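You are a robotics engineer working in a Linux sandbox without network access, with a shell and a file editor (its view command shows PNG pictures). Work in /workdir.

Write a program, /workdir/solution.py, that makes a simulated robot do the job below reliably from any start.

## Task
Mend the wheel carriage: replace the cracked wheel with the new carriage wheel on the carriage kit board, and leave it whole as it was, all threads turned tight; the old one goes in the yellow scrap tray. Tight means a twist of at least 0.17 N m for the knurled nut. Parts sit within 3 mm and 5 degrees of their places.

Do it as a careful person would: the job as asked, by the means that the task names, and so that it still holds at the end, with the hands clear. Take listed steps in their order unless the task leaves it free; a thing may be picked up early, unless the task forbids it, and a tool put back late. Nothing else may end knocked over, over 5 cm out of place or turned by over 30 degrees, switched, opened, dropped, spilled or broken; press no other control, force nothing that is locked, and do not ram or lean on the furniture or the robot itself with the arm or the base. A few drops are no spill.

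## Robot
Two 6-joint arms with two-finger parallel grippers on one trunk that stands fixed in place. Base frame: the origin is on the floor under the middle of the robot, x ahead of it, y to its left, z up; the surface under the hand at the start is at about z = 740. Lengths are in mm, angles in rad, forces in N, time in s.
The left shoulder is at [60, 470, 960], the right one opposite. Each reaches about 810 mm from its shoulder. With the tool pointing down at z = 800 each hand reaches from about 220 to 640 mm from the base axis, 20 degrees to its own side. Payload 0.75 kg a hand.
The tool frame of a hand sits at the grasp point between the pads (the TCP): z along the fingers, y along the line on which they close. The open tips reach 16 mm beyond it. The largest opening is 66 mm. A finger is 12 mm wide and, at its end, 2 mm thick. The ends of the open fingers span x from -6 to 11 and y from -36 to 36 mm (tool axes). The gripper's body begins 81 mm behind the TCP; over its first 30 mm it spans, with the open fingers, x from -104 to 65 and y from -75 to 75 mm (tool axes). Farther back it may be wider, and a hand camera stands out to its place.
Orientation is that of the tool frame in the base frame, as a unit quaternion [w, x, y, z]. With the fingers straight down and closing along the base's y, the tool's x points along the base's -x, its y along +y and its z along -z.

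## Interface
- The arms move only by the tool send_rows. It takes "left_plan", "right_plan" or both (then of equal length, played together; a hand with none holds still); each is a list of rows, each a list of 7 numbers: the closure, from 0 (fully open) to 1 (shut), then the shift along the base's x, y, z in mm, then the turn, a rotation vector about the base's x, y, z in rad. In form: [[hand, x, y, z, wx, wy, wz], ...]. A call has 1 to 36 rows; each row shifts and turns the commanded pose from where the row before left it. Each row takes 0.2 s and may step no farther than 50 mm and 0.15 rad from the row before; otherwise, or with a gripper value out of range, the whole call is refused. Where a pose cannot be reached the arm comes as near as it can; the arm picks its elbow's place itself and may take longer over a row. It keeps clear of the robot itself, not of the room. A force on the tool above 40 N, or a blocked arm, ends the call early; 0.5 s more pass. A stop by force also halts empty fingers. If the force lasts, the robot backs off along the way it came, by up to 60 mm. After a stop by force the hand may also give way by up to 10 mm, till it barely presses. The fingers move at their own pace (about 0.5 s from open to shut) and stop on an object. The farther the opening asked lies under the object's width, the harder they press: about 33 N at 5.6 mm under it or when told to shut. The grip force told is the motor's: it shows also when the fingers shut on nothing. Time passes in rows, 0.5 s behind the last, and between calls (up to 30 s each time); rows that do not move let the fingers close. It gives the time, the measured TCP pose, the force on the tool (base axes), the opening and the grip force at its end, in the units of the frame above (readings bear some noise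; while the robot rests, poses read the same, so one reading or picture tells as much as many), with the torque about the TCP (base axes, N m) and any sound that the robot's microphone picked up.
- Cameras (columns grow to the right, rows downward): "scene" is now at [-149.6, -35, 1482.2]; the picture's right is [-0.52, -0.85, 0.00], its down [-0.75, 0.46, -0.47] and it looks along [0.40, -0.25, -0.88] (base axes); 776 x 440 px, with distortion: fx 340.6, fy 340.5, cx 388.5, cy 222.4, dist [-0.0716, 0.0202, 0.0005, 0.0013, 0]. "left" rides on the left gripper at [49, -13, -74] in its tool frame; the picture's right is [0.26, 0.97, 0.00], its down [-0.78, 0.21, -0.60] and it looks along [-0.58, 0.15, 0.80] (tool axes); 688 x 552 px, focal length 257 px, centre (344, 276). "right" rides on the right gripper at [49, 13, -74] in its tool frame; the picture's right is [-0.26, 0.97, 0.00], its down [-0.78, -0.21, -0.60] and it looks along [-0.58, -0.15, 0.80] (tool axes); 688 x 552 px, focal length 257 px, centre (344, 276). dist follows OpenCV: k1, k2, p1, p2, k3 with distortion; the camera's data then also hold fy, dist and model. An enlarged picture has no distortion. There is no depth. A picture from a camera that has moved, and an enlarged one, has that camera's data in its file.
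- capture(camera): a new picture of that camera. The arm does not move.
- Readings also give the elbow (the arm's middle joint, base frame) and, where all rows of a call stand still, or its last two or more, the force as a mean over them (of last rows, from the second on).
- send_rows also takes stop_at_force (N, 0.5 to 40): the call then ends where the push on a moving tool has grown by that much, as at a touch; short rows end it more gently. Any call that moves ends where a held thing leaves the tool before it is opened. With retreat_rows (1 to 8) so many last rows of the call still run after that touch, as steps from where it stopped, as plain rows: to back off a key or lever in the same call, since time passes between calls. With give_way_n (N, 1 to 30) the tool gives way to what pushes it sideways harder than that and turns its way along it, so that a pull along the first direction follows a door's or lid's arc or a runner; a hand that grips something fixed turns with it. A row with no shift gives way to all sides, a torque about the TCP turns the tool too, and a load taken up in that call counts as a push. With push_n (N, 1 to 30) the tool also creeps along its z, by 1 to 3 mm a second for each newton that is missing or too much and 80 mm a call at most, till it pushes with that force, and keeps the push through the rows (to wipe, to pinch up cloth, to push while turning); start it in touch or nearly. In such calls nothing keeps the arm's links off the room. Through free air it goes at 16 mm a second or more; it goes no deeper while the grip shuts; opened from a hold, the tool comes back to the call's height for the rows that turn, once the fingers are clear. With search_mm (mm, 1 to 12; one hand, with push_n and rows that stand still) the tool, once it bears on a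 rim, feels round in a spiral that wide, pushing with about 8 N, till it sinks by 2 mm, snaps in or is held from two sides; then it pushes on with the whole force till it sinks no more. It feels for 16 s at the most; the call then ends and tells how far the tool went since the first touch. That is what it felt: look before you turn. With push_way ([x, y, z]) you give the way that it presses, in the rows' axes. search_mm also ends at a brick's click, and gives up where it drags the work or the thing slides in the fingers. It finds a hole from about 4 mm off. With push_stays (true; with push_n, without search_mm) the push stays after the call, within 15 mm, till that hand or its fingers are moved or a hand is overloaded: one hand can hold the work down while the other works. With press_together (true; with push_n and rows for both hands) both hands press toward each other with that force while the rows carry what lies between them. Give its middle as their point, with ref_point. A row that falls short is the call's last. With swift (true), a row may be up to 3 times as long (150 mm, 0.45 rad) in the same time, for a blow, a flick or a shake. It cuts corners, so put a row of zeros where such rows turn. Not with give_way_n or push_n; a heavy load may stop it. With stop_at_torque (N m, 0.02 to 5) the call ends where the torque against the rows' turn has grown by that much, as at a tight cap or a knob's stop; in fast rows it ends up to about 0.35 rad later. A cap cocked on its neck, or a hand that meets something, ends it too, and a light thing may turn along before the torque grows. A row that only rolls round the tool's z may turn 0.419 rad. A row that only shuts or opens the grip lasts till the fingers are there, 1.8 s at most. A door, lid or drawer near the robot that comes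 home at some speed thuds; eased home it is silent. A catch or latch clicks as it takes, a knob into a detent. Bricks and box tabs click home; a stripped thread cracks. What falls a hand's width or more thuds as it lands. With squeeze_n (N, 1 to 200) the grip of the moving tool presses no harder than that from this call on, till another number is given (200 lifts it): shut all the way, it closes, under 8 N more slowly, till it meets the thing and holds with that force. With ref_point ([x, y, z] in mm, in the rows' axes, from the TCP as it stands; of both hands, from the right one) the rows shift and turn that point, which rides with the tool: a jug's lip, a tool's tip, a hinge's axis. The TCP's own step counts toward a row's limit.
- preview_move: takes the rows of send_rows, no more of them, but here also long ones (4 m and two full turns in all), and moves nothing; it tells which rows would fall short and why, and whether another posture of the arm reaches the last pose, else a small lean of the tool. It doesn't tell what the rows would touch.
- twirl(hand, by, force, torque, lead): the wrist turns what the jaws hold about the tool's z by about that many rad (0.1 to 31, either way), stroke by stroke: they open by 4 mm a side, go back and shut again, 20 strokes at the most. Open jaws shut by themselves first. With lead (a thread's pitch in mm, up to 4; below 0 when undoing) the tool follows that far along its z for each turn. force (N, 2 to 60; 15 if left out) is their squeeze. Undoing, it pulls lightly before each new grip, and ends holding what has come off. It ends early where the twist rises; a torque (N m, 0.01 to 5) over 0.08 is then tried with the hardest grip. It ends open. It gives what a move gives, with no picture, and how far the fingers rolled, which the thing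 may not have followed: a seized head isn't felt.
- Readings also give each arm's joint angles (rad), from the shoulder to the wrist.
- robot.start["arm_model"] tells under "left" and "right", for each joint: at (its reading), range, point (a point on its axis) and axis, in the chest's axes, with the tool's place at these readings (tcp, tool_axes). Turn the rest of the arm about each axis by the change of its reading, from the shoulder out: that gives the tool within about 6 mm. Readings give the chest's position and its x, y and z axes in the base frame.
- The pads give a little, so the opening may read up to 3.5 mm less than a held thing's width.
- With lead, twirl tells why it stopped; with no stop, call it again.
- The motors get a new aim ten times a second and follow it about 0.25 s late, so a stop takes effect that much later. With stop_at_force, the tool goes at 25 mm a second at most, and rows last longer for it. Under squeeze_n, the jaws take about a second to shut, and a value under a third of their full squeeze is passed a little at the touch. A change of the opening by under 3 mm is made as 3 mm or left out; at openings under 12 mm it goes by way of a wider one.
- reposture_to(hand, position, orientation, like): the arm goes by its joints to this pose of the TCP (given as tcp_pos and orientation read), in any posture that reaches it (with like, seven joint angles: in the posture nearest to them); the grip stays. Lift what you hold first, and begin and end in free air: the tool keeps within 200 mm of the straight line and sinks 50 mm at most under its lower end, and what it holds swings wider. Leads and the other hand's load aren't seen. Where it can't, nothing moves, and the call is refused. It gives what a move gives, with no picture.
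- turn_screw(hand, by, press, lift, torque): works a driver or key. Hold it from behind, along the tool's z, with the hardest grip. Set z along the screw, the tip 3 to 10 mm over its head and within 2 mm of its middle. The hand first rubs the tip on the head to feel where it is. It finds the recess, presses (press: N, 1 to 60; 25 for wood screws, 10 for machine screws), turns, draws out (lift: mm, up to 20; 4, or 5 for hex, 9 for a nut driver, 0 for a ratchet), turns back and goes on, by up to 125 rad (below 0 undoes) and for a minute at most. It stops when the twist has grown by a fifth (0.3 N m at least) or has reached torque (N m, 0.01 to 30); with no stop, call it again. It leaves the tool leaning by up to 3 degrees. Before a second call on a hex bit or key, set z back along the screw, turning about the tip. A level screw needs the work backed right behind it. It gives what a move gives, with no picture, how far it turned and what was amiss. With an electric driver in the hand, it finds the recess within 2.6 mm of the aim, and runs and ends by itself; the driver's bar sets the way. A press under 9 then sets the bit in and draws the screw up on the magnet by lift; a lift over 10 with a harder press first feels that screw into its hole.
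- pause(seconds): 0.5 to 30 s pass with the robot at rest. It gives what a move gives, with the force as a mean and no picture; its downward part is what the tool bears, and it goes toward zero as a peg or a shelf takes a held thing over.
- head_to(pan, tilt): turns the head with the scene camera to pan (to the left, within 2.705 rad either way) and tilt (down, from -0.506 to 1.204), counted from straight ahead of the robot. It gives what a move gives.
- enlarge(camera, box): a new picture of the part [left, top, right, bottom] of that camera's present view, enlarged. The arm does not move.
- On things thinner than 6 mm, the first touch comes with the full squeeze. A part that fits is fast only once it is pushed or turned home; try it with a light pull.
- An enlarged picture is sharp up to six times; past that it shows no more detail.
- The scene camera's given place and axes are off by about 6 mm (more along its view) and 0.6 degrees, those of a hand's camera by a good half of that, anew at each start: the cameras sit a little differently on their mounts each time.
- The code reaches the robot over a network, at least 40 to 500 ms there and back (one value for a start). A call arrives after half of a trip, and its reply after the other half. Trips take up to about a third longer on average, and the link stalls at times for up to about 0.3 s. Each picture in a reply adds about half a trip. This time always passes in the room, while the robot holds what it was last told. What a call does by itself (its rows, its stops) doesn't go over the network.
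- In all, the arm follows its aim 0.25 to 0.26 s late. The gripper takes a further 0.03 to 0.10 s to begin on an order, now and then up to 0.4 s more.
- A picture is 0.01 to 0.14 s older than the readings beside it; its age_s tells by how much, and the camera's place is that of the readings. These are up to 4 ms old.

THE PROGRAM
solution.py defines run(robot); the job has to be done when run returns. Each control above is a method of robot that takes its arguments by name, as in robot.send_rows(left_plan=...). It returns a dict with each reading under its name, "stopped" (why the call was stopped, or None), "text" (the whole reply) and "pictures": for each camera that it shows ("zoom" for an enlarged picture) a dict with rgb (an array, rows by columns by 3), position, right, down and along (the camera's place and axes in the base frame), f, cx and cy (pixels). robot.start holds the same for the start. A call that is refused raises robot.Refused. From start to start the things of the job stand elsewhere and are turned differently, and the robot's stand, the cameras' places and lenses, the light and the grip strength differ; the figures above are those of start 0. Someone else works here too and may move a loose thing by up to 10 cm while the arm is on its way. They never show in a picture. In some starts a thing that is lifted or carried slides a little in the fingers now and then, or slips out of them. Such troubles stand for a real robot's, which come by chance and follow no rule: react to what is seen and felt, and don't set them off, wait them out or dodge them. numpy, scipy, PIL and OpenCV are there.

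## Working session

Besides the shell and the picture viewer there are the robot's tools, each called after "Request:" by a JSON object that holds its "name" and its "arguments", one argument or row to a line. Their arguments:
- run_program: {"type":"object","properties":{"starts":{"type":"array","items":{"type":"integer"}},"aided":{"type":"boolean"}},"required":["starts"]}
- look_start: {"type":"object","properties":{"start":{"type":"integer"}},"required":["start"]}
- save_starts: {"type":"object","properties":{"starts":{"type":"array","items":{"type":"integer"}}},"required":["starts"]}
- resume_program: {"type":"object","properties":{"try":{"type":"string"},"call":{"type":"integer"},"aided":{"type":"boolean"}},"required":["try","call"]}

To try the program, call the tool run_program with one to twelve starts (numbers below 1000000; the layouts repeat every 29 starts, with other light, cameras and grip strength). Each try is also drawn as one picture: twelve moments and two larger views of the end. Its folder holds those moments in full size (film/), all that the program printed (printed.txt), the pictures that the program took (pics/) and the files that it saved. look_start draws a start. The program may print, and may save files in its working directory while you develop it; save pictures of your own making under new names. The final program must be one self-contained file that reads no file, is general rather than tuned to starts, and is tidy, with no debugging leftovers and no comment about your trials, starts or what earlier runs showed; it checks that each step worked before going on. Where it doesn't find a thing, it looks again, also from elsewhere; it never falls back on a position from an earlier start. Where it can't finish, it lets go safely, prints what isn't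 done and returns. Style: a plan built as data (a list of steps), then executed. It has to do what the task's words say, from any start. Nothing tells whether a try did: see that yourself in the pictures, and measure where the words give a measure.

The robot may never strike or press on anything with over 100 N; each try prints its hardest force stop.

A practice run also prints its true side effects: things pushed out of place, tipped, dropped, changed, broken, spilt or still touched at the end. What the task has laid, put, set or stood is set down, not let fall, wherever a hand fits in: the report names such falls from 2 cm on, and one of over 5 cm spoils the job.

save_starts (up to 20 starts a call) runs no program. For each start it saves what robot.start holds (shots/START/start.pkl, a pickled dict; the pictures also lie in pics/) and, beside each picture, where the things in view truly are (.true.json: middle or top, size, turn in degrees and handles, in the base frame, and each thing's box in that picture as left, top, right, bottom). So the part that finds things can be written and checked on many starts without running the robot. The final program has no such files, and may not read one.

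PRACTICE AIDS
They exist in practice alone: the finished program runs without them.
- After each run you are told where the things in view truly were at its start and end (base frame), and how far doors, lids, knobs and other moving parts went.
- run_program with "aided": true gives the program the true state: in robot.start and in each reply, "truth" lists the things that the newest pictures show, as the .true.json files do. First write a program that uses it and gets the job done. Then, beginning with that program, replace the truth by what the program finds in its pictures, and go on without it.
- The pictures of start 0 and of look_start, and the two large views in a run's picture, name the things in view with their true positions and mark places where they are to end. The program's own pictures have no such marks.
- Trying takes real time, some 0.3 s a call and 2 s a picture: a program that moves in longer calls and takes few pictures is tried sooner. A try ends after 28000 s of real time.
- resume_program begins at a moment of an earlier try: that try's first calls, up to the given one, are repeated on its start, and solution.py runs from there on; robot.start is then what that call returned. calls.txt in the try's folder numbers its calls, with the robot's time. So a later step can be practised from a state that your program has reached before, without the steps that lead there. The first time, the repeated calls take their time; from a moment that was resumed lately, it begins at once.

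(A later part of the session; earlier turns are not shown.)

```bash
cd /workdir && cat src/e_bench.py src/f_hands.py
```

```text
# ---------------------------------------------------------------- where things are

def footprint(name):
    length, breadth = PARTS[name].half
    return np.array([(i * length, j * breadth, 0) for i in np.linspace(-1, 1, 7) for j in np.linspace(-1, 1, 5)])


def oblong(name):
    return PARTS[name].half[0] > PARTS[name].half[1]


class Bench:
    """The board, the poses of the things lying on it, and those of the parts on the carriage in its frame."""

    def __init__(self):
        self.board, self.board_half, self.places, self.headings = None, None, {}, {}
        self.seats = {"first nut": (*STUDS[0], NUT_SEAT), "second nut": (*STUDS[1], NUT_SEAT),
                      "cover": (0, 0, COVER_SEAT),
                      "cracked wheel": (*PINS[0], WHEEL_SEAT), "new wheel": (*PINS[0], WHEEL_SEAT)}
        self.fitted = {name: pose(seat) for name, seat in self.seats.items() if name != "new wheel"}

    def place(self, name):
        return self.places["carriage"] @ self.fitted[name] if name in self.fitted else self.places[name]

    def on_carriage(self, frame):
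        return at(inverse(self.places["carriage"]), frame[:3, 3])

    def on_post(self, name, frame):
        """Whether a thing at this pose is a part with its post through it."""
        return (name in self.seats and norm((self.on_carriage(frame) - self.seats[name])[:2]) < 12
                and self.on_carriage(frame)[2] < PARTS[name].post - 2 and tilt_of(rested(frame)) < 0.01)

    def forget(self, name):
        self.fitted.pop(name, None)
        self.places.pop(name, None)

    def note(self, name, frame):
        """Note that a thing stays at this pose, on its post or loose."""
        self.forget(name)
        if self.on_post(name, frame):
            x, y, z = self.seats[name]
            self.fitted[name] = pose((x, y, z if name == "cover" else self.on_carriage(frame)[2]))
        else:
            self.places[name] = rested(frame)

    def kind(self, name, blank=None):
        """How a thing looks at present; the blank part of the carriage only hides what is behind it."""
        if name != "carriage":
            return PARTS[name].kind

        def shapes_of(*parts):
            return [shape._replace(contrast=None) if part == blank else shape for part in parts if part in self.fitted
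                    for shape in placed(PARTS[part].kind.shapes, *self.fitted[part][:3, 3])]

        if "cover" in self.fitted:
            return Kind(shapes_of(*NUTS, "cover") + PLATE.shapes,
                        [("red", COVER.colours[0][1] + [0, 0, COVER_SEAT]), *PLATE.colours], "bare", HALF_TURN)
        sound = [WHEEL.shapes[0], Shape(TYRE, None, True)]
        wheels = [shape for pin in PINS if pin != self.seats["new wheel"][:2]
                  for shape in placed(sound, *pin, WHEEL_SEAT)]
        return Kind(POSTS + SPACERS + wheels + shapes_of("cracked wheel", "new wheel") + PLATE.shapes,
                    PLATE.colours, "bare", HALF_TURN)

    def lookalikes(self, name):
        """The poses and shapes of whatever could be taken for this part."""
        skipped = {name, "peg", "carriage", "tray" if name == "cracked wheel" else name}
        rest = copy(self)
        rest.fitted = {part: frame for part, frame in self.fitted.items() if part != name}
        small = [shape for shape in rest.kind("carriage").shapes if np.ptp(shape.points[:, 0]) < 26]
        return [(self.places["carriage"], small),
                *((frame, PARTS[other].kind.shapes) for other, frame in self.places.items() if other not in skipped)]

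    def gap(self, name, points):
        """How far points lie from a thing, seen from above; below zero within it."""
        beyond = np.abs(at(inverse(self.places[name]), points)[..., :2]) - PARTS[name].half
        return norm(np.maximum(beyond, 0)) + np.minimum(beyond.max(axis=-1), 0)

    def inset(self, points):
        """How far inside the board's rim points lie."""
        return (self.board_half - np.abs(at(inverse(self.board), points)[..., :2])).min(axis=-1)

    def apart(self, name, points):
        """Whether points are clear of the other things, so that this one could lie there."""
        others = set(self.places) - {name, "peg", "tray" if name == "cracked wheel" else name}
        return np.all([self.inset(points) > -70] + [self.gap(other, points) > 6 for other in others], axis=0)

    def ground(self, name, point):
        """The height at which a thing would lie at a point."""
        if name == "cracked wheel" and self.gap("tray", point) < 0:
            return BOARD + TRAY_FLOOR
        return BOARD if self.inset(point) > -5 else TABLE

    def bears(self, name, point):
        """Whether there is something for a thing to lie on at a point."""
        return abs(point[2] - self.ground(name, point)) < 7 or self.gap("carriage", point) < 5

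    def lies_free(self, name):
        """Whether a loose part lies on nothing but the ground, and clear of the carriage."""
        place = self.places[name]
        return place[2, 3] < BOARD + 6 and self.gap("carriage", at(place, footprint(name))).min() > 8

    def tallest(self, points, without):
        return max([PARTS[name].height for name in self.places
                    if name != without and self.gap(name, points).min() < 18], default=0)

    def room(self, points, without):
        """How far the nearest of some points is from anything that stands as high."""
        return min(np.where(points[:, 2] < BOARD + PARTS[name].height + 3, self.gap(name, points), 99).min()
                   for name in self.places if name != without)

    def free_spot(self, name, near, arms, reach, handles=((0, 0, 0),), turns=(0,)):
        """The cost and pose of the best spot on the board near a pose, where these arms reach the thing's handles."""
        spots, choices = square([*near[:2, 3], BOARD], 45, 6.0).reshape(-1, 1, 3), []
        for angle in turns:
            turned = spun(yaw_of(near) + angle)
            outline, room = spots + at(turned, footprint(name)), 22 if oblong(name) else 32
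            lacks = [room - self.gap(other, outline) for other in self.places if other != name]
            lacks += [22 - self.inset(outline)] + [arm.span(spots + at(turned, handles)) - reach for arm in arms]
            cost = sum(np.maximum(lack.max(axis=1) + 3, 3) ** 2 - 9 for lack in lacks)
            cost += norm(spots[:, 0, :2] - near[:2, 3]) + 30 * abs(angle)
            choices.append((cost.min(), pose(spots[np.argmin(cost), 0]) @ turned))
        return min(choices, key=lambda choice: choice[0])


# ---------------------------------------------------------------- looking, taking and putting

HAND_BOX, SCENE_BOX = [124, 30, 564, 383], [218, 125, 558, 318]
HEAD_POSES = [(-0.08, 0.93), (-0.25, 0.98), (0.1, 0.98)]
FIRST_SOUGHT = ["carriage", "tray", "new wheel"]
CLEARANCE = 11.0
LOOSE = (20, 20, 10, 0.08, 0.08, 0.3)
LYING = (8, 8, 3, 0.015, 0.015, 0.2)
ASLANT = (8, 8, 6, 0.25, 0.25, 0.2)
HELD = (4, 4, 4, 0.03, 0.03, 0.1)
ON_POST = (0.6, 0.6, 2, 0.005, 0.005, 0.1)


def merit(sighting):
    return sighting.score * sighting.edges


class Hands:
    """The robot at the bench: one arm works at a time, the other is parked."""

    def __init__(self, robot):
        self.robot, self.bench = robot, Bench()
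        self.arms = [Arm(robot, side) for side in ("left", "right")]
        self.arm, self.held, self.grasp, self.askew = None, None, None, False
        self.first_image, self.viewing_roll = None, 0.0

    def place(self, name):
        return self.arm.tool @ self.grasp if name == self.held else self.bench.place(name)

    def height(self, name):
        """How high a part's foot is on the carriage."""
        return self.bench.on_carriage(self.place(name))[2]

    def nearest(self, frame):
        return min(self.arms, key=lambda arm: arm.span(frame[:3, 3]))

    def park(self, arm):
        if arm.tool[2, 3] < BOARD + 115:
            arm.glide(raised(arm.tool, BOARD + 125 - arm.tool[2, 3]))
        arm.reposture(pointing_down([250, np.sign(arm.shoulder[1]) * 400, 1000], np.pi))

    def use(self, arm):
        if self.arm not in (None, arm):
            self.park(self.arm)
        self.arm = arm
        if not arm.calibrated:
            self.calibrate()

    def overview(self, pan, tilt):
        self.robot.head_to(pan=pan, tilt=tilt)
        picture = self.robot.enlarge(camera="scene", box=SCENE_BOX)["pictures"]["zoom"]
        axes = turn(turn_of(np.array([picture["right"], picture["down"], picture["along"]]).T))
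        return View(picture, pose(picture["position"], axes))

    def survey(self):
        """Park the arms and see from the head where the loose things are."""
        for arm in self.arms:
            self.park(arm)
        bench, first = self.bench, "peg" not in self.bench.places
        for pan, tilt in HEAD_POSES:
            view = self.overview(pan, tilt)
            if self.first_image is None:
                self.first_image = view.image
            if first:
                bench.board, bench.board_half = view.wooden_rectangle(np.array([420, -40, BOARD]))
            loose = FIRST_SOUGHT if first else [name for name in bench.places if name != "peg"]
            missing = [name for name in loose if not self.spot(view, name)]
            if not missing:
                break
        if set(missing) - set(bench.places):
            raise Trouble(f"the {missing[0]} is not in sight")
        if first:
            bench.places["peg"] = bench.places["new wheel"]

    def spot(self, view, name):
        """Find a thing in the head's picture; a known pose is kept unless it clearly shows the thing elsewhere."""
        bench, kind, known = self.bench, self.bench.kind(name), self.bench.places.get(name)
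        height = known[2, 3] if known is not None else BOARD + PEG_SEAT * (name == "new wheel")
        found = view.search(kind, np.r_[bench.board[:2, 3], height], 380, lambda spots: bench.apart(name, spots))
        away = lambda place: 0 if known is None else norm((place - known)[:2, 3])
        self.robot.say('spot', name, [('%.2f' % s, p[:2, 3].round().tolist()) for s, p in found])
        places = [place for score, place in found if score > max(0.75 * found[0][0], kind.least - 0.05)]
        if places and known is None:
            bench.places[name] = places[0]
        elif places and found[0][0] > 0.75 and min(map(away, places)) > 22:
            bench.places[name] = aligned(min(places, key=away), bench.headings.get(name, known))
        return bool(places)

    def look(self):
        arm = self.arm
        picture = self.robot.enlarge(camera=arm.side, box=HAND_BOX)["pictures"]["zoom"]
        if arm.mount is None:
            view = View(picture, MOUNTS[arm.side])
            fits = [view.fit(pose(shift), finger_shapes(arm.gap, 1), (5, 5, 5, 0.002, 0.002, 0.002), 6)
                    for shift in [(0, 0, 0), (0, 4, 0), (0, -4, 0), (-3, 0, 5), (3, 0, -5)]]
            arm.mount = inverse(max(fits, key=lambda fit: fit.score).frame) @ MOUNTS[arm.side]
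        view = View(picture, arm.tool @ arm.mount)
        view.hide(arm.tool, finger_shapes(arm.gap))
        self.notes = []
        if self.held:
            fit = self.fit(view, self.held, self.place(self.held), HELD)
            if fit.score > 0.35:
                self.grasp = inverse(arm.tool) @ fit.frame
            self.askew = fit.score <= 0.35
            view.hide(self.place(self.held), PARTS[self.held].kind.shapes if self.held != "carriage" else [])
        return view

    def fit(self, view, name, guess, spread, blank=None):
        shapes = self.bench.kind(name, blank).shapes
        fit = view.fit(guess, shapes, spread, 4)
        if fit.score < 0.65:
            fit = max(fit, view.fit(guess, shapes, 2 * np.array(spread), 10),
                      *(view.fit(guess, shapes, spread, 3, aside) for aside in ring(2.5, 0, count=4)), key=merit)
        self.notes.extend([name, '%.2f/%d' % (fit.score, fit.edges), (fit.frame - guess)[:3, 3], np.degrees(turn_of(fit.frame[:3, :3] @ guess[:3, :3].T)).round(1)])
        return fit

    def measure(self, view, name, guess, spread, blank=None):
        fit = self.fit(view, name, guess, spread, blank)
        if fit.score < 0.35:
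            self.robot.say('see FAILED', *self.notes)
            raise Trouble(f"the {name} is not where it should be")
        return fit.frame

    def overhead(self, place, roll=0.0):
        """A pose for looking at a place from above; without roll the camera is on the shoulder's side."""
        arm = self.arm
        spot = arm.shoulder + (place - arm.shoulder) * np.clip(arm.span(place) + 15, 250, 565) / arm.span(place)
        return pointing_down([*spot[:2], BOARD + 125], arm.yaw_for(place, roll))

    def pick_out(self, view, name, spread, least=0.5):
        """The best sighting of a thing within a hand's width of where it was."""
        bench, kind, place = self.bench, self.bench.kind(name), self.bench.places[name]
        guesses = [rested(place)]
        score, guess = view.search(kind, place[:3, 3], 105, lambda spots: bench.apart(name, spots))[0]
        if score > kind.least:
            guesses += [raised(guess, z) for z in (-spread[2] / 2, spread[2] / 2)]
            drop, eye = bench.ground(name, guess[:3, 3]) - guess[2, 3], guess[:3, 3] - view.frame[:3, 3]
            guesses += [pose(eye * drop / eye[2]) @ guess] * int(abs(drop) > 3)
        guesses = [guess @ spun(yaw) for guess in guesses for yaw in np.arange(4 if oblong(name) else 1) * np.pi / 2]
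        if name in bench.headings:
            guesses = [guess for guess in guesses if guess[:3, 0] @ bench.headings[name][:3, 0] > 0.5]
        fits = [view.fit(guess, kind.shapes, spread, 6) for guess in guesses]
        if max(fits, key=merit).score < 0.65:
            fits += [self.fit(view, name, guess, spread) for guess in guesses]
        best = max(fits, key=merit)
        if oblong(name) and name not in bench.headings:
            best = max(best, view.fit(best.frame @ spun(np.pi), kind.shapes, spread, 4), key=merit)
        self.robot.say('pick', name, '%.2f' % score, np.array([f.score for f in fits]), best.edges, best.frame[:3, 3], 'moved', (best.frame - place)[:3, 3], 'yaw %.1f' % np.degrees(yaw_of(best.frame)))
        if best.score < least or best.edges < 24:
            raise Trouble(f"the {name} is not where it was")
        return best.frame

    def refresh(self, view):
        """Follow those loose parts that a picture clearly shows elsewhere than they were."""
        bench = self.bench
        for name in [name for name in bench.seats if name in bench.places]:
            with suppress(Trouble):
                frame = rested(self.pick_out(view, name, LYING, least=0.75))
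                if norm((frame - bench.places[name])[:2, 3]) > 12:
                    self.robot.say('REFRESHED', name, frame[:3, 3], bench.places[name][:3, 3])
                    bench.places[name] = frame

    def calibrate(self):
        """Correct the arm's readings by two sightings of a thing that stands level on the board."""
        arm, bench, tools, frames = self.arm, self.bench, [], []
        name = min(("carriage", "tray"), key=lambda name: max(arm.span(self.place(name)[:3, 3]), 650))
        for side in (-40, 40):
            place = self.place(name)[:3, 3]
            self.travel(self.overhead(place + np.cross([0, 0, side / arm.span(place)], place - arm.shoulder)))
            frames.append(self.pick_out(self.look(), name, LOOSE))
            tools.append(arm.tool[:3, 3])
            bench.places[name] = level([*frames[-1][:2, 3], BOARD], yaw_of(frames[-1]))
        tilt = turn(np.cross(np.mean(frames, axis=0)[:3, 2], [0, 0, 1]))
        offsets = [tilt @ (frame[:3, 3] - tool) for frame, tool in zip(frames, tools)]
        moved, seen = complex(*(tools[1] - tools[0])[:2]), complex(*(offsets[0] - offsets[1])[:2])
        spin = np.angle(moved / seen) if abs(moved - seen) < 15 else 0.0
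        place = tools[1] + turn([0, 0, spin]) @ offsets[1]
        arm.skew = turn([0, 0, spin]) @ tilt @ arm.skew
        arm.shift[2] += BOARD - place[2]
        arm.calibrated = True
        bench.places[name] = level([*place[:2], BOARD], yaw_of(frames[1]) + spin)
        self.robot.say('calibrate', arm.side, name, np.degrees(turn_of(arm.skew)), arm.shift, abs(moved), abs(seen), place, np.degrees(yaw_of(frames[1]) + spin), self.robot.tr('plate'))

    def find(self, name, stand=None):
        """Look for a thing from overhead or from the pose that stand gives, and follow it if it was moved."""
        whole = "carriage" if name in self.bench.fitted else name
        for _ in range(3):
            before = self.bench.places[whole]
            self.travel(stand() if stand else self.overhead(self.place(name)[:3, 3], self.viewing_roll))
            view = self.look()
            self.bench.places[whole] = rested(self.pick_out(view, whole, LYING))
            if norm((self.bench.places[whole] - before)[:2, 3]) < 25:
                break
        self.refresh(view)
        return view

    def see(self, name=None):
        """Measure from nearby how the held thing sits in the fingers, and where another is."""
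        view, bench = self.look(), self.bench
        if name in bench.fitted:
            blank = None if name in ("cover", "cracked wheel") else name
            carriage = self.measure(view, "carriage", flat(bench.places["carriage"]), LYING, blank)
            bench.places["carriage"] = carriage
            if blank:
                guess = carriage @ pose((*bench.seats[name][:2], bench.fitted[name][2, 3]))
                bench.fitted[name] = inverse(carriage) @ self.measure(view, name, guess, ON_POST)
            self.notes += ['local', bench.fitted[name][:3, 3]]
        elif name:
            bench.places[name] = self.measure(view, name, rested(bench.places[name]), LYING)
            if self.held: self.notes += ['local', bench.on_carriage(self.place(self.held))]
        self.robot.say('see', *self.notes)

    def travel(self, goal):
        """Go over what stands on the way, to goal or as far above it as that takes."""
        arm, below = self.arm, TIP + (PARTS[self.held].tips if self.held else 0)
        if self.held and oblong(self.held):
            swept = np.linspace(*(at(tool @ self.grasp, footprint(self.held)) for tool in (arm.tool, goal)), 20)
        else:
            swept = np.linspace(arm.tool[:3, 3], goal[:3, 3], 20)[:, None] + ring(15, 0, count=8)
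        height = BOARD + self.bench.tallest(swept, self.held) + 8 + below
        if arm.tool[2, 3] < height - 3:
            arm.glide(raised(arm.tool, height - arm.tool[2, 3]))
        if arm.adrift:
            arm.glide(raised(arm.tool, 20))
            arm.reposture(arm.tool)
        arm.glide(raised(goal, max(0, height - goal[2, 3])))

    def grip_pose(self, name, roll=0.0, above=0.0):
        """The tool's pose for gripping a thing; a round one is gripped with the last joint at roll."""
        arm, place = self.arm, self.place(name)
        yaw = arm.yaw_for(place[:3, 3], roll)
        yaw += wrap(2 * (yaw_of(place) - yaw)) / 2 * oblong(name)
        tips, up = at(place, [0, 0, PARTS[name].tips]), rested(place)[:3, 2]
        return pose(tips + above * up, turn(np.cross([0, 0, 1], up))) @ pose(-tips) @ arm.stance(tips, yaw)

    def roomy_roll(self, name):
        """The angle of the last joint that leaves the open fingers room round a loose, round thing."""
        if oblong(name) or name in self.bench.fitted or self.arm.span(self.place(name)[:3, 3]) > FULL_REACH:
            return 0.0
        fingers = np.vstack([np.linspace(*np.split(body.points, 2), 12).reshape(-1, 3)
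                             for body in finger_shapes(self.arm.opening)])
        room = lambda roll: self.bench.room(at(self.grip_pose(name, roll), fingers), name)
        return max(np.linspace(-1.5, 1.5, 13), key=lambda roll: min(room(roll), 10) - abs(roll))

    def close_in(self, name, roll=None):
        """Bring the open fingers round a thing."""
        arm = self.arm
        arm.opening = PARTS[name].width + CLEARANCE
        self.find(name)
        roll = self.roomy_roll(name) if roll is None else roll
        self.robot.say('roll', roll)
        above = lambda: self.grip_pose(name, roll, 22)
        self.travel(above())
        arm.reach(above(), 2.0)
        self.see(name)
        if norm((above() - arm.tool)[:2, 3]) > 2:
            arm.reach(above(), 1.5)
        arm.reach(self.grip_pose(name, roll), 1.2, pace=8)
        self.centre_on(name, roll)

    def centre_on(self, name, roll):
        self.see(name)
        goal = self.grip_pose(name, roll)
        miss = (goal - self.arm.tool)[:3, 3]
        if tilt_of(self.arm.tool @ inverse(goal)) > 0.018:
            self.robot.say('straighten')
            self.arm.reach(goal, 1.2, pace=8)
        elif norm(miss) > 1.2:
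            self.arm.nudge(miss)

    def pinch(self, name):
        arm, width = self.arm, PARTS[name].width
        self.grasp = inverse(arm.tool) @ self.place(name)
        self.grasp[1, 3] = 0
        arm.grip(0)
        self.robot.say('pinch', name, self.arm.gap, self.grasp[:3, 3])
        if not -4 < arm.gap - width < 2:
            arm.grip(max(width, arm.gap) + CLEARANCE)
            raise Trouble(f"the fingers did not close on the {name}")
        self.held, arm.held_gap = name, arm.gap
        self.bench.forget(name)

    def release(self):
        name = self.held
        self.bench.note(name, flat(self.place(name)))
        self.held = None
        self.arm.grip(PARTS[name].width + CLEARANCE)

    def lift(self):
        """Lift the held thing off its post or off the board."""
        height = self.place(self.held)[2, 3] - BOARD
        self.arm.nudge(np.array([0, 0, max(PARTS[self.held].post + 6 - height if height > 6 else 0, 10)]), free=False)
        self.see()

    def take(self, name):
        self.close_in(name)
        if name == "new wheel" and self.bench.gap("peg", self.place(name)[:3, 3]) < 20:
            self.bench.places["peg"] = self.place(name)
        self.pinch(name)
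        self.lift()

    def hand_for(self, place, roll=0.0):
        """The tool's pose that brings the held thing to place."""
        arm = self.arm
        if oblong(self.held):
            return place @ inverse(self.grasp)
        axes = arm.stance(place[:3, 3], arm.yaw_for(place[:3, 3], roll))[:3, :3]
        if tilt_of(self.grasp) > 0.08 and arm.span(place[:3, 3]) < FULL_REACH:
            axes = turn(np.cross(axes @ self.grasp[:3, 2], [0, 0, 1])) @ axes
        return pose(place[:3, 3] - axes @ self.grasp[:3, 3], axes)

    def lower(self, height):
        """Go down till the held thing's foot bears on something at this height."""
        for _ in range(5):
            above = self.place(self.held)[2, 3] - height
            if above > 0.5:
                self.arm.nudge(np.array([0, 0, -min(above + 1.5, 10)]), free=False)
            if above - (self.place(self.held)[2, 3] - height) < 1:
                break

    def put(self, place):
        """Set the held thing down."""
        arm, name = self.arm, self.held
        self.travel(raised(self.hand_for(place), 8))
        self.see()
        arm.reach(raised(self.hand_for(place), 7), 2.5)
        self.lower(place[2, 3])
        self.robot.say('put', name, (self.place(name) - place)[:3, 3], arm.force)
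        self.release()
        self.bench.places[name][2, 3] = place[2, 3]
        arm.nudge(np.array([0, 0, 20.0]))

    def set_down(self, near, arms, reach, turns=(0,)):
        """Put the held thing on a free spot near a pose, after a look at what lies round it."""
        def choose():
            return self.bench.free_spot(self.held, near, arms, reach, turns=turns)[1]

        self.travel(raised(self.hand_for(choose()), 8 if self.held == "carriage" else 40))
        self.refresh(self.look())
        self.put(choose())

    def start_on(self, roll, offset):
        """Bring the held part over its post, give or take offset, and feel it onto the tip; tell whether it went on."""
        arm, bench, name = self.arm, self.bench, self.held
        post, hiding = PARTS[name].post, oblong(name)

        def target(z, aside=0.0):
            return bench.places["carriage"] @ pose(np.r_[bench.seats[name][:2], z] + offset + [0, aside, 0])

        sightings = []
        for aside in (-35, 35) if hiding else (0,):
            self.find("carriage", lambda: self.hand_for(target(STUD_TOP + 8, aside), roll))
            sightings.append(bench.places["carriage"])
        if norm((sightings[0] - sightings[-1])[:3, 3]) < 5:
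            bench.places["carriage"] = flat(np.mean(sightings, axis=0))
        self.travel(self.hand_for(target(post + 5), roll))
        arm.reach(self.hand_for(target(post + 5), roll), 1.5)
        for _ in range(10):
            self.see(None if hiding else "carriage")
            if self.askew:
                raise Trouble(f"the {name} sits askew in the fingers")
            miss, above = (target(post + 3) - self.place(name))[:3, 3], self.height(name) - post
            spin = wrap(yaw_of(target(0)) - yaw_of(self.place(name))) * hiding
            self.robot.say('miss', miss, '%.2f' % np.degrees(spin), 'above %.1f' % above, 'tilt %.1f' % np.degrees(tilt_of(self.place(name))))
            if above < -2.5:
                return True
            if above > 0 and norm(miss[:2]) + 48 * abs(spin) > 1.0:
                arm.nudge(miss, spin, free=False)
                continue
            if above > 1:
                arm.nudge(np.r_[miss[:2], -above], spin, free=False)
            arm.press(5)
        return False

    def slip_on(self, height, roll=0.0):
        """Lower the held part over its post till it rests at this height on the carriage."""
        name = self.held
        for offset in (np.zeros(3), *ring(1.8, 0, count=5)[::-1]):
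            if self.start_on(roll, offset):
                self.lower(self.bench.places["carriage"][2, 3] + height)
                self.arm.press(4)
                self.arm.press(0)
                self.see(None if oblong(name) else "carriage")
                self.robot.say('lowered', self.height(name), self.arm.force)
                if abs(self.height(name) - height) < 4.5:
                    return
            self.lift()
            if tilt_of(self.grasp) > 0.15:
                break
        raise Trouble(f"the {name} does not go on")
```

```bash
cd /workdir && cat src/g_job.py; cat dev.py; cat mk.py; cat e52.py; cat fin.py
```

```text
# ---------------------------------------------------------------- the job

WRENCH, NUT_FREE, TIGHT = 0.47, 39.0, 0.2
PERCHES = [TABLE, BOARD, BOARD + WHEEL_SEAT, BOARD + NUT_SEAT, BOARD + STUD_TOP]
HANDLES = [(*stud, 0) for stud in STUDS]
LEANS, PAD = (0.61, -0.75), np.array([3, 0, TIP - 3])
PALM = np.vstack([fence(85, 75, -81) - [20, 0, 0], fence(68, 35, -60), fence(20, 35, -25)])


class Job(Hands):
    """The steps of the job; each may be begun again from wherever it broke off."""

    home = worker = None

    def look_round(self, _):
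        self.survey()

    def draw_near(self, name):
        """Choose the arm for the work and move the carriage to where it reaches both nuts with ease."""
        bench = self.bench
        self.use(self.worker or self.nearest(self.place(name)))
        self.find(name)
        place = bench.places[name]
        able = [arm for arm in self.arms if arm is self.arm or arm.span(place[:3, 3]) < FULL_REACH]
        spots = {arm: bench.free_spot(name, place, [arm], EASY_REACH, HANDLES) for arm in able}
        if self.worker is None:
            self.home = place
            handy = self.nearest(self.place("new wheel"))
            self.worker = min(able, key=lambda arm: spots[arm][0] + 50 * (arm is not handy))
        self.use(self.worker)
        self.robot.say('worker', self.worker.side, spots[self.worker][0], self.home[:3, 3], spots[self.worker][1][:3, 3])
        if spots[self.worker][0] > 15:
            self.take(name)
            self.put(spots[self.worker][1])
            self.see(name)

    def set_aside(self):
        name, aside = self.held, pose((0, np.sign(self.arm.shoulder[1]) * 60, 0))
        turns = (0, -0.4, 0.4, -0.8, 0.8) if oblong(name) else (0,)
        self.set_down(aside @ self.place(name), [self.arm], EASY_REACH + 10, turns)
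        self.see(name)

    def wrench(self, way, **options):
        """Turn the held nut a little and slowly, with the carriage pressed on the board so that it stays."""
        arm = self.arm
        arm.press(6)
        stopped = arm.roll(arm.aim[5] + way * WRENCH, 0.06, **options)["stopped"]
        self.robot.say('wrenched', '%.2f' % arm.joints[5], arm.force, arm.torque, options, bool(stopped))
        return bool(stopped)

    def stroke(self, way, warily=False):
        """Turn the held nut as far as the wrist goes; tell whether it stuck."""
        arm = self.arm
        arm.press(7 if warily else 3)
        stopped = arm.roll(way * STROKE, 0.16 if warily else 0.41, stop_at_torque=0.12)["stopped"]
        self.robot.say('rolled', '%.2f' % arm.joints[5], arm.force, arm.torque)
        return bool(stopped)

    def regrip(self, way):
        arm, name = self.arm, self.held
        arm.press(0)
        self.release()
        if arm.adrift:
            self.close_in(name, -way * STROKE)
        else:
            arm.roll(-way * STROKE)
            self.centre_on(name, -way * STROKE)
        self.robot.say(self.robot.tr('plate', 'nut'))

    def comes_off(self, name):
        """Pull lightly on the held nut, and tell whether it has left its thread."""
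        arm = self.arm
        arm.press(0)
        start = arm.tool[2, 3]
        for _ in range(3):
            if arm.tool[2, 3] < start + 5:
                arm.nudge(np.array([0, 0, 7.0]), free=False)
        self.see("carriage")
        if self.height(name) > NUT_FREE + 2.5:
            return True
        self.lower(self.place(name)[2, 3] + start - arm.tool[2, 3])
        return False

    def take_off_nut(self, name):
        if name not in self.bench.fitted:
            return self.take_off(name)
        self.use(self.worker)
        self.close_in(name, STROKE)
        stuck = True
        for stroke in range(16):
            height = self.height(name)
            self.pinch(name)
            if stuck and height < NUT_SEAT + 2.5:
                self.wrench(-1)
            stuck = self.stroke(-1)
            if (height > NUT_FREE - 0.9 or stroke >= 6) and self.comes_off(name):
                self.lift()
                return self.set_aside()
            self.regrip(-1)
        raise Trouble(f"the {name} does not come off")

    def take_off(self, name):
        self.use(self.arm_for(self.place(name), FULL_REACH))
        if name not in self.bench.fitted:
            self.find(name)
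            if self.bench.lies_free(name):
                return
        self.take(name)
        self.set_aside()

    def single_out_wheel(self, name):
        """Tell the cracked wheel from the sound ones by its pale, chipped tyre."""
        bench = self.bench
        self.use(self.worker)
        view = self.find(name)
        tyres = [at(bench.places[name], ring(10.3, WHEEL_SEAT + 11, pin)) for pin in PINS]
        darkness = colour_classes(view.sample(view.pixels(tyres)))["dark"].mean(axis=1)
        self.robot.say('dark', darkness)
        if np.diff(np.sort(darkness))[0] < 0.2:
            raise Trouble("no wheel looks cracked")
        bench.seats["cracked wheel"] = bench.seats["new wheel"] = (*PINS[np.argmin(darkness)], WHEEL_SEAT)
        bench.fitted["cracked wheel"] = pose(bench.seats["cracked wheel"])
        bench.headings[name] = bench.places[name]

    def pass_to(self, arm):
        """Get the held part level into that arm's fingers, if need be by way of the board."""
        name = self.held
        if arm is not self.arm or tilt_of(self.grasp) > 0.1:
            self.set_down(self.place(name), [self.arm, arm], FULL_REACH - 8)
            self.use(arm)
            self.take(name)

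    def fetch(self, name):
        self.use(self.arm_for(self.place(name), FULL_REACH))
        self.take(name)
        self.pass_to(self.worker)

    def arm_for(self, frame, reach):
        """The working arm if a pose is within this reach of it, else the nearer one."""
        return self.worker if self.worker.span(frame[:3, 3]) < reach else self.nearest(frame)

    def scrap(self, name):
        bench = self.bench

        def floor():
            tray = bench.places["tray"][:3, 3]
            return pose(tray + (self.arm.shoulder - tray) * [1, 1, 0] * 8 / self.arm.span(tray) + [0, 0, TRAY_FLOOR])

        if bench.gap("tray", self.place(name)[:3, 3]) > 0:
            self.use(self.arm_for(self.place(name), FULL_REACH))
            self.take(name)
            self.pass_to(self.arm_for(self.place("tray"), FULL_REACH + 70))
            self.find("tray", lambda: self.hand_for(raised(floor(), 36)))
            self.put(floor())
        view = self.find("tray")
        score = view.search(IN_TRAY, floor()[:3, 3], 55, lambda spots: bench.gap("tray", spots) < -8)[0][0]
        self.robot.say('in tray', score)
        if score < 0.3:
            raise Trouble(f"the {name} is not in the tray")
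        bench.forget(name)

    def put_on(self, name):
        if name not in self.bench.fitted:
            self.fetch(name)
            self.slip_on(self.bench.seats[name][2])
            self.release()
            self.arm.nudge(np.array([0, 0, 22.0]))
        else:
            self.use(self.worker)
            self.find(name)
        self.see(name)

    def put_on_nut(self, name):
        if name in self.bench.fitted:
            self.use(self.worker)
            self.close_in(name, -STROKE)
            self.pinch(name)
        else:
            self.fetch(name)
            if not shows_top(self.look(), self.place(name)):
                self.turn_over(name)
                raise Trouble(f"the {name} lay upside down")
            self.slip_on(NUT_FREE, -STROKE)
        for stroke in range(14):
            stuck = self.stroke(1, warily=stroke >= 6 or self.height(name) < NUT_SEAT + 2)
            self.regrip(1)
            if stuck and self.height(name) < NUT_SEAT + 2:
                return
            self.pinch(name)
        raise Trouble(f"the {name} does not run down")

    def tighten(self, name):
        """Turn a nut till the fingers slip on it, then prove the twist that it bears."""
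        self.use(self.worker)
        if norm((self.arm.tool - self.grip_pose(name))[:3, 3]) > 5:
            self.close_in(name, -STROKE)
        for _ in range(4):
            for _ in range(2):
                self.pinch(name)
                self.wrench(1)
                self.regrip(1)
            self.pinch(name)
            if self.wrench(1, stop_at_torque=TIGHT):
                self.arm.press(0)
                return self.release()
            self.regrip(1)
        raise Trouble(f"the {name} does not bear {TIGHT} N m")

    def put_back(self, name):
        """Stand the carriage where it stood."""
        self.use(self.worker)
        self.find(name)
        home = aligned(self.home, self.place(name))
        moved = inverse(home) @ self.place(name)
        if norm(moved[:2, 3]) > 12 or abs(yaw_of(moved)) > 0.15:
            self.take(name)
            self.put(home)
            self.see(name)

    def check_and_leave(self, _):
        self.use(self.worker)
        for nut in NUTS:
            self.find(nut)
            self.arm.grip(FULL_GAP)
            self.see(nut)
            self.robot.say('final', nut, self.height(nut))
            if self.height(nut) > NUT_SEAT + 3:
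                raise Trouble(f"the {nut} is not down on the cover")
        self.park(self.arm)

    def let_go(self):
        """Free the hand of what it holds; a round part that has rolled over between the pads is stood on its rim."""
        name = self.held
        if name and (self.arm.gap < 5 or self.bench.on_post(name, self.place(name))):
            self.release()
            if name in self.bench.places:
                self.bench.places[name][2, 3] = BOARD
        elif name:
            if name in UPENDED and self.arm.gap < 17:
                self.held, self.grasp = UPENDED[name], pointing_down((0, 0, TIP + 10), np.pi / 2)
            self.lift()
            self.set_aside()

    def suspect_places(self):
        """A test for places where the head's picture has changed since the start, or that it cannot see into."""
        bench, view = self.bench, self.overview(*HEAD_POSES[0])
        mask = (cv2.blur(np.abs(view.image - self.first_image).max(axis=2), (7, 7)) > 22).astype(np.uint8)
        for name in ("carriage", "tray", "peg"):
            view.paint(mask, at(bench.places[name], slab(*PARTS[name].half, 0, PARTS[name].height)), 1)
        unchanged = 1 - cv2.dilate(mask, np.ones((29, 29)))
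        return lambda points: view.shows(view.pixels(points), unchanged) & (bench.inset(points) > -100)

    def sightings(self, view, name, middle, allowed, guesses):
        """The score, name and pose of whatever looks like a lost part near middle, on whatever it may lie."""
        bench, kind = self.bench, PARTS[name].kind
        kind = kind._replace(ground="not " + kind.colours[0][0])
        found = [guess for z in PERCHES for score, guess in view.search(kind, np.r_[middle[:2], z], 105, allowed)
                 if score > kind.least - 0.15]
        yaws, spread = ((0, np.pi), ASLANT) if name == "cover" else ((0, -0.4, 0.4)[:1 + 2 * oblong(name)], LYING)
        fits = [view.fit(guess @ spun(yaw), kind.shapes, spread, 6) for guess in (*guesses, *found) for yaw in yaws]
        fits = [fit for fit in fits if fit.edges >= 24 and (name == "cover" or bench.bears(name, fit.frame[:3, 3]))
                and view.shows(view.pixels(at(fit.frame, kind.shapes[-1].points))[None], view.hidden).mean() > 0.85]
        self.robot.say('sight', name, middle.round(), [('%.2f/%d' % (f.score, f.edges), f.frame[:3, 3].round().tolist()) for f in sorted(fits, key=lambda f: f.score)[-2:]])
        return [(fit.score, name, fit.frame) for fit in fits]

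    def hunt(self, name, last):
        """Look for a part with the hands' cameras: where the head saw it, where it was, then wherever it could be."""
        bench, allowed = self.bench, self.suspect_places()
        grid = square(bench.board[:3, 3], 90, 5.0)
        points = grid[allowed(grid)]
        tiles = (points[:, :2] // 130) @ [1, 100]
        spots = [spot for spot in (self.place(name)[:3, 3], last[:3, 3]) if allowed(spot[None, None])]
        middles = [points[tiles == tile].mean(axis=0) for tile in set(tiles)]
        for spot in sorted(middles, key=lambda middle: norm(middle - last[:3, 3])):
            spots += [spot] * all(norm((spot - other)[:2]) > 50 for other in spots)
        seat = bench.places["carriage"] @ pose(bench.seats[name])
        best = (0.54, None, None)
        for spot, roll in product(spots, (0.0, 1.0, -1.0)):
            self.use(self.arm_for(pose(spot), FULL_REACH + 100))
            self.travel(self.overhead(spot, roll))
            view = self.look()
            for frame, shapes in bench.lookalikes(name) if name in UPENDED else ():
                view.hide(frame, shapes)
            found = self.sightings(view, name, spot, allowed, [seat, raised(seat, NUT_FREE - NUT_SEAT), flat(last)])
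            if name in UPENDED:
                view.hide(bench.places["carriage"], bench.kind("carriage").shapes)
                found += self.sightings(view, UPENDED[name], spot, allowed, [flat(last)])
            best = max([best, *found], key=lambda sighting: sighting[0])
            if best[0] > 0.8:
                break
        if best[1] == name:
            bench.note(name, best[2])
        elif best[1]:
            self.lay_flat(name, best[2])

    def lay_flat(self, name, frame):
        """Move a part that stands on its rim to a free spot, and tip it onto its underside with the finger tips."""
        bench, alias = self.bench, UPENDED[name]
        bench.forget(name)
        bench.note(alias, frame)
        self.use(self.arm_for(frame, FULL_REACH))
        self.take(alias)
        facing = aligned(self.place(alias), self.arm.tool)
        if name in NUTS and shows_top(self.look(), facing @ spun(np.pi) @ standing(NUT_WAIST)):
            facing = facing @ spun(np.pi)
        self.robot.say('facing', facing[:3, 0] @ self.arm.tool[:3, 0])
        self.grasp = inverse(self.arm.tool) @ facing
        self.set_down(facing, [self.arm], EASY_REACH - 20)
        self.see(alias)
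        frame, yaw = self.place(alias), yaw_of(self.arm.tool)
        start, end = (self.arm.stance(at(frame, [x, 0, 19]), yaw) for x in (-26, 10))
        self.arm.grip(4)
        self.travel(raised(start, 20))
        self.arm.reach(start, 1.5, pace=8)
        self.arm.glide(end, pace=3, free=False)
        self.arm.grip(PARTS[name].width + CLEARANCE)
        bench.forget(alias)
        bench.note(name, frame @ pose((15, 0, 0)))

    def turn_over(self, name):
        """Right a held nut whose collar is up: the hand grips it leaning one way and stands it up leaning the other."""
        arm, bench = self.arm, self.bench

        def leaning(middle, roll, lean):
            axes = pointing_down(middle, arm.yaw_for(middle, roll))[:3, :3] @ turn([0, lean, 0])
            return pose(middle - axes @ PAD, axes)

        def room(spot, roll):
            return min(bench.room(at(leaning(spot + [0, 0, 6], roll, lean), PALM), name) for lean in LEANS)

        spots = [bench.free_spot(name, bench.places["carriage"] @ pose(aside), [arm], EASY_REACH - 30)[1][:3, 3]
                 for aside in ring(180, 0, count=12)]
        spot, roll = max(product(spots, (-1.5, 1.5)), key=lambda choice: room(*choice))
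        self.robot.say('turn over', spot, roll, room(spot, roll))
        self.put(pose(spot))
        self.see(name)
        for above in (40, 15, 0, 0):
            arm.reach(raised(leaning(at(self.place(name), [0, 0, 10]), roll, LEANS[0]), above), 1.5, pace=15)
            self.see(name)
        self.pinch(name)
        goal = leaning(spot + [0, 0, 13], roll, LEANS[1])
        self.held, self.grasp = UPENDED[name], inverse(goal) @ level(spot, yaw_of(goal))
        arm.nudge(np.array([0, 0, 20.0]), free=False)
        arm.glide(raised(goal, 20))
        arm.reach(raised(goal, 7), 2.5)
        self.lower(BOARD)
        self.release()
        arm.nudge(np.array([0, 0, 30.0]))
        self.lay_flat(name, level(spot, yaw_of(goal)))

    def recover(self, name):
        """Empty the hand and see anew where things are, most closely the one of the step that failed."""
        self.let_go()
        if UPENDED.get(name) in self.bench.places:
            self.bench.note(name, self.bench.places.pop(UPENDED[name]))
        last = self.place(name) if name in self.bench.seats else None
        self.survey()
        if last is not None:
            self.hunt(name, last)
            self.use(self.worker)
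            with suppress(Trouble):
                self.find("carriage")

    def give_up(self):
        """Put down what the hand holds, at worst right where it is, and take the arms away."""
        with suppress(Exception):
            self.let_go()
        if self.held:
            with suppress(Exception):
                self.lower(TABLE)
                self.release()
        for arm in self.arms:
            with suppress(Exception):
                self.park(arm)


# ---------------------------------------------------------------- the plan

Step = namedtuple("Step", "title action thing")
PLAN = [Step("survey the board", Job.look_round, "board"),
        Step("bring the carriage within reach", Job.draw_near, "carriage"),
        Step("take off the first nut", Job.take_off_nut, "first nut"),
        Step("take off the second nut", Job.take_off_nut, "second nut"),
        Step("take off the cover", Job.take_off, "cover"),
        Step("single out the cracked wheel", Job.single_out_wheel, "carriage"),
        Step("put the cracked wheel in the scrap tray", Job.scrap, "cracked wheel"),
        Step("fit the new wheel", Job.put_on, "new wheel"),
        Step("put the cover back", Job.put_on, "cover"),
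        Step("put the first nut back", Job.put_on_nut, "first nut"),
        Step("tighten the first nut", Job.tighten, "first nut"),
        Step("put the second nut back", Job.put_on_nut, "second nut"),
        Step("tighten the second nut", Job.tighten, "second nut"),
        Step("stand the carriage where it stood", Job.put_back, "carriage"),
        Step("look the work over and take the hands away", Job.check_and_leave, "carriage")]
VIEWING_ROLLS = (0.0, 0.0, 0.8, -0.8, 1.4, -1.4)


def carry_out(job, step):
    """Try a step, looking from other sides when it keeps failing; tell whether it worked."""
    for attempt, roll in enumerate(VIEWING_ROLLS):
        job.viewing_roll = roll
        try:
            if attempt:
                job.recover(step.thing)
            step.action(job, step.thing)
            return True
        except Exception as trouble:
            job.robot.say('TROUBLE', trouble)
            print(f"Trying to {step.title}: {trouble}")
    return False


def run(robot):
    job = Job(robot)
    for done, step in enumerate(PLAN):
        if not carry_out(job, step):
            job.give_up()
            print("Not done:", "; ".join(left.title for left in PLAN[done:]))
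            return
    print("The carriage is mended and the cracked wheel lies in the scrap tray.")


import pickle, time, base64, traceback
np.set_printoptions(precision=2,suppress=True,linewidth=220)
class Spy:
    def __init__(s,robot,n=0):
        s._r=robot; s.start=robot.start; s.Refused=robot.Refused; s.log=[]; s.n=n; s.last=robot.start; s.things=[]; s.f=open('dev.txt','w'); s.note(robot.start); s.job=None
    def note(s,r):
        if 'truth' in r: s.things=r['truth']
    def tr(s,*names): return ' '.join('%s%s y%s t%s'%(t['name'][-9:],[int(x) for x in t['centre']],t.get('yaw'),t.get('tilt')) for t in s.things if 'centre' in t and any(n in t['name'] for n in names))
    def say(s,*a):
        print(s.n,'t%.0f'%s.last['time_s'],*a,file=s.f,flush=True)
        if isinstance(a[0],str) and a[0]=='TROUBLE':
            s.keep('trouble%d'%s.n)
            if not isinstance(a[1],(Trouble,s.Refused)): s.say('EXC',traceback.format_exc()[-600:])
    def __getattr__(s,name):
        def call(**k):
            if name=='enlarge' and s.job: s.keep('look%03d'%(s.n+1))
            r=getattr(s._r,name)(**k); s.n+=1; s.note(r)
            if 'left_tcp_pos' in r: s.last=r
            e={a:b for a,b in r.items() if a!='pictures'}; e.update(call=name,n=s.n,args=k); s.log.append(e)
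            keys=('time_s','left_','right_','left joints','right joints','chest','head')
            x=' | '.join(l for l in r['text'].split('\n') if l.strip() and not l.startswith(keys))
            if x and name not in('enlarge','capture'): s.say('   TXT',name,x[:400])
            return r
        return call
    def keep(s,tag):
        j=s.job; idx=lambda v:('ARM',j.arms.index(v)) if isinstance(v,Arm) else v
        st={'n':s.n,'job':{k:idx(v) for k,v in vars(j).items() if k not in('robot','arms','bench','first_image')},'bench':vars(j.bench),'arms':[{k:v for k,v in vars(a).items() if k!='robot'} for a in j.arms]}
        s.__dict__.setdefault('states',{})[tag]=pickle.dumps(st)
    def save(s): pickle.dump(s.log,open('log.pkl','wb')); pickle.dump(s.__dict__.get('states',{}),open('states.pkl','wb'))
def revive(blob,robot):
    st=pickle.loads(blob); j=object.__new__(Job); j.robot=robot; j.bench=Bench(); vars(j.bench).update(st['bench']); j.arms=[]
    for d in st['arms']:
        a=object.__new__(Arm); vars(a).update(d); a.robot=robot; j.arms.append(a)
    for k,v in st['job'].items(): setattr(j,k,j.arms[v[1]] if isinstance(v,tuple) and v[:1]==('ARM',) else v)
    for a in j.arms: a.__dict__.setdefault('calibrated',a.mount is not None); a.__dict__.setdefault('adrift',False); a.__dict__.setdefault('held_gap',None)
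    j.__dict__.setdefault('askew',False); j.__dict__.setdefault('viewing_roll',0.0)
    return j,st['n']
STATE=None; FIRST=0; LAST=99; RECOVER=False
def extra(job): pass
def before(job,i): pass
def run(robot):
    robot=Spy(robot)
    if STATE: job,robot.n=revive(base64.b64decode(STATE),robot)
    else: job=Job(robot)
    robot.job=job
    if STATE: job.first_image=View(dict(rgb=cv2.imdecode(np.frombuffer(base64.b64decode(IMAGE),np.uint8),1)[...,::-1],f=1,cx=0,cy=0),None).image
    try:
        for i,step in list(enumerate(PLAN))[FIRST:LAST]:
            robot.keep('step%d'%i); robot.say('=== step',i,step.title); before(job,i)
            if not carry_out(job,step):
                job.give_up(); robot.say('GAVE UP'); return
        robot.keep('end'); robot.say('=== end'); extra(job)
    except Exception: robot.say('EXC',traceback.format_exc()[-700:]); print('EXC',traceback.format_exc()[-200:])
    finally: robot.save()
# python3 mk.py [extra.py] [run tag [first [last]]]
import sys,glob,pickle,base64
a=sys.argv[1:]; s=''.join(open(f).read() for f in sorted(glob.glob('src/*.py')))+open('dev.py').read()
while a and a[0].endswith('.py'): s+=open(a.pop(0)).read()
if a:
    d=sorted(glob.glob('runs/'+a[0]+'*'),key=len)[0]; b=pickle.load(open(d+'/states.pkl','rb'))[a[1]]
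    first=int(a[2]) if len(a)>2 else int(a[1][4:]); s+='\nSTATE=%r; FIRST=%d; LAST=%d\n'%(base64.b64encode(b),first,int(a[3]) if len(a)>3 else 99); print(d,'resume at call',pickle.loads(b)['n'])
    import re; s0=re.search(r'start\d+',d).group(0); src=[f for x in sorted(glob.glob('runs/*_'+s0)) if glob.glob(x+'/dev.txt') and x<=d and open(x+'/dev.txt').readline().startswith('0 ') for f in sorted(glob.glob(x+'/pics/*_zoom.png'),key=lambda f:int(f.split('/')[-1].split('_')[0]))[:1]][-1]
    s+='IMAGE=%r\n'%base64.b64encode(open(src,'rb').read()); print(src)
open('solution.py','w').write(s); compile(s,'s','exec')

def before(job,i):
    if i==FIRST:
        job.bench.headings['carriage']=job.bench.places['carriage']; job.recover(PLAN[i].thing)
# python3 fin.py : the final, stripped solution.py
import glob,ast,re
s=''.join(open(f).read() for f in sorted(glob.glob('src/*.py')))
s=''.join(l for l in s.splitlines(True) if not re.search(r'robot\.say\(|self\.notes',l))
open('solution.py','w').write(s); t=ast.parse(s)
names=[n.id for n in ast.walk(t) if isinstance(n,ast.Name) and isinstance(n.ctx,ast.Load)]+[n.attr for n in ast.walk(t) if isinstance(n,ast.Attribute) and isinstance(n.ctx,ast.Load)]
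for n in ast.walk(t):
    if isinstance(n,(ast.FunctionDef,ast.ClassDef)) and n.name not in names+['run','__init__']: print('unused',n.name)
    if isinstance(n,ast.FunctionDef):
        ld={m.id for m in ast.walk(n) if isinstance(m,ast.Name) and isinstance(m.ctx,ast.Load)}
        for x in {m.id for m in ast.walk(n) if isinstance(m,ast.Name) and isinstance(m.ctx,ast.Store)}|{a.arg for a in n.args.args}:
            if x not in ld and x not in('_','self'): print('unused local',n.name,x)
for n in t.body:
    if isinstance(n,ast.Assign):
        for m in ast.walk(n):
            if isinstance(m,ast.Name) and isinstance(m.ctx,ast.Store) and m.id not in names: print('unused',m.id)
print(len(s.splitlines()),'lines; too long:',[i+1 for i,l in enumerate(s.splitlines()) if len(l)>120])
```

```bash
cd /workdir && cat sh.sh; ./sh.sh 049_start18 255 285 260; cat ed.py; cat lib.py
```

```text
#!/bin/bash
# sh.sh run from to [width] : shortened dev.txt between call numbers
d=$(ls -d runs/$1* | awk '{print length, $0}' | sort -n | head -1 | cut -d' ' -f2)
awk -v a=${2:-0} -v b=${3:-99999} '$1+0>=a && $1+0<=b && $2 ~ /^t/' $d/dev.txt | grep -E "${5:-.}" | sed 's/first nut/n1/g; s/second nut/n2/g; s/carriage/C/g; s/cracked wheel/ow/g; s/new wheel/nw/g; s/urled nut/N/g; s/age plate/P/g; s/  */ /g; s/\[ /[/g; s/ \]/]/g; s/ t[0-9]* / /' | cut -c1-${4:-200}
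256 pick tray 0.81 [0.5 0.67 0.5 0.67 1. 0.65 1. 0.65 1. 0.67 1. 0.67] 216 [353.76 -50.44 747.75] moved [5.01 -8.81 -4.92] yaw 88.7
258 pick tray 0.91 [0.75 0.52 0.75 0.52 0.75 0.52 0.75 0.52 0.75 0.6 0.75 0.6] 164 [358.17 -49.86 751.03] moved [4.4 0.58 -0.97] yaw -92.3
258 calibrate right tray [3.82 0.66 -2.48] [0. 0. 3.45] 75.54667431462484 78.51513656666742 [355.34 -42.8 748.55] -94.76550060732399 P[440, 91, 776] y-112.0 t0
260 pick nw 0.73 [0.14 1. 1. 0.53] 80 [408.76 -207.36 762.68] moved [-5.2 5.26 2.68] yaw 0.3
260 pick n1 0.01 [0. 0.] 0 [466.07 207.53 751.54] moved [0. 0. 0.] yaw 59.8
260 pick n2 0.01 [0. 0.] 0 [375.51 135.57 752.11] moved [0. 0. 0.] yaw 58.4
260 pick cover 0.04 [0. 0. 0. 0. 0. 0. 0. 0.] 0 [368.79 193.96 751.54] moved [0. 0. 0.] yaw -157.6
260 pick nw 0.83 [1. 1. 1. 0.43] 81 [408.68 -207.4 763.22] moved [-0.07 -0.04 0.54] yaw 1.7
260 roll 1.5
263 see nw 0.72/79 [-3.49 1.63 0.49] [0.1 -0. -0.1]
267 see nw 0.66/82 [-0.64 0.23 0.] [0.1 -0.1 -1.3]
268 pinch nw 22.8 [-0.07 0. 17.58]
270 see nw 0.74/73 [-0.38 0.49 0.73] [0.8 0.2 0.2]
272 DROPPED nw
273 TROUBLE what the fingers held has slipped
275 TROUBLE the right arm does not reach [330. 47. 874.]
276 TROUBLE the right arm does not reach [330. 47. 874.]
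277 TROUBLE the right arm does not reach [330. 47. 874.]
278 TROUBLE the right arm does not reach [330. 47. 874.]
279 TROUBLE the right arm does not reach [330. 47. 874.]
280 GAVE UP
def sub(f,a,b):
    s=open(f).read(); assert a in s,(f,a); open(f,'w').write(s.replace(a,b))
def between(f,a,b,new):
    s=open(f).read(); i=s.index(a); j=s.index(b,i) if b else len(s); open(f,'w').write(s[:i]+new+s[j:])
A,B,C,D,E,F,G=['/workdir/src/'+x for x in('a_head.py','b_arm.py','c_vision.py','d_parts.py','e_bench.py','f_hands.py','g_job.py')]
import glob,json,pickle,time
for f in sorted(glob.glob('/workdir/src/*.py')): exec(compile(open(f).read(),f,'exec'))
np.set_printoptions(precision=2,suppress=True,linewidth=220)
def pic(f):
    p=json.load(open(f[:-4]+'.json')); p['rgb']=cv2.imread(f)[...,::-1].copy(); return p
def camera_of(p): return pose(p['position'],turn(turn_of(np.array([p['right'],p['down'],p['along']]).T)))
def draw(view,frame,shapes,im=None):
    if im is None: im=np.clip(view.image[...,::-1],0,255).astype(np.uint8).copy()
    m=view.match(frame,shapes,3)
    if len(m):
        uv=view.pixels(at(frame,m[:,:3])); r=((uv-m[:,5:7])*m[:,3:5]).sum(1)
        for u,e,w in zip(uv,r,m[:,7]): cv2.circle(im,tuple(np.round(u).astype(int)),1,(0,255,0) if abs(e)<1.5 and w>.2 else (255,0,255),-1)
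    return im
def grid(ims,cols,f,k=1):
    ims=[cv2.resize(i,None,fx=k,fy=k,interpolation=cv2.INTER_AREA) for i in ims]; H=max(i.shape[0] for i in ims); W=max(i.shape[1] for i in ims)
    ims=[cv2.copyMakeBorder(i,0,H-i.shape[0],0,W-i.shape[1],0) for i in ims]
    while len(ims)%cols: ims.append(ims[0]*0)
    cv2.imwrite(f,np.vstack([np.hstack(ims[i:i+cols]) for i in range(0,len(ims),cols)]))
def truth(s,name,k=0):
    for c in('scene','right','left'):
        t=[t for t in json.load(open(f'/workdir/shots/{s%29}/pics/000_{c}.true.json'))['things'] if t['name']==name and 'centre' in t and (name!='carriage wheel' or t['centre'][2]<769)]
        if t: return t[k]
def state(run,tag):
    d=sorted(glob.glob(f'/workdir/runs/{run}*'),key=len)[0]; st=pickle.loads(pickle.load(open(d+'/states.pkl','rb'))[tag]); j=object.__new__(Job); j.bench=Bench(); vars(j.bench).update(st['bench']); j.arms=[]
    for x in st['arms']:
        a=object.__new__(Arm); vars(a).update(x); j.arms.append(a)
    for k,v in st['job'].items(): setattr(j,k,j.arms[v[1]] if isinstance(v,tuple) and v[:1]==('ARM',) else v)
    return j
def looks(run):
    """call number -> picture file"""
    d=sorted(glob.glob(f'/workdir/runs/{run}*'),key=len)[0]; tags=sorted((t for t in pickle.load(open(d+'/states.pkl','rb')) if t.startswith('look')),key=lambda t:int(t[4:]))
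    fs=sorted(glob.glob(d+'/pics/*_zoom.png'),key=lambda f:int(f.split('/')[-1].split('_')[0])); return {int(t[4:]):f for t,f in zip(tags[::-1],fs[::-1])}
class Fake:
    def __init__(s,f): s.f=f
    def enlarge(s,**k): return {'pictures':{'zoom':pic(s.f)}}
    def say(s,*a): print(*a)
def at_look(run,n):
    j=state(run,'look%03d'%n); j.robot=Fake(looks(run)[n]); return j
```

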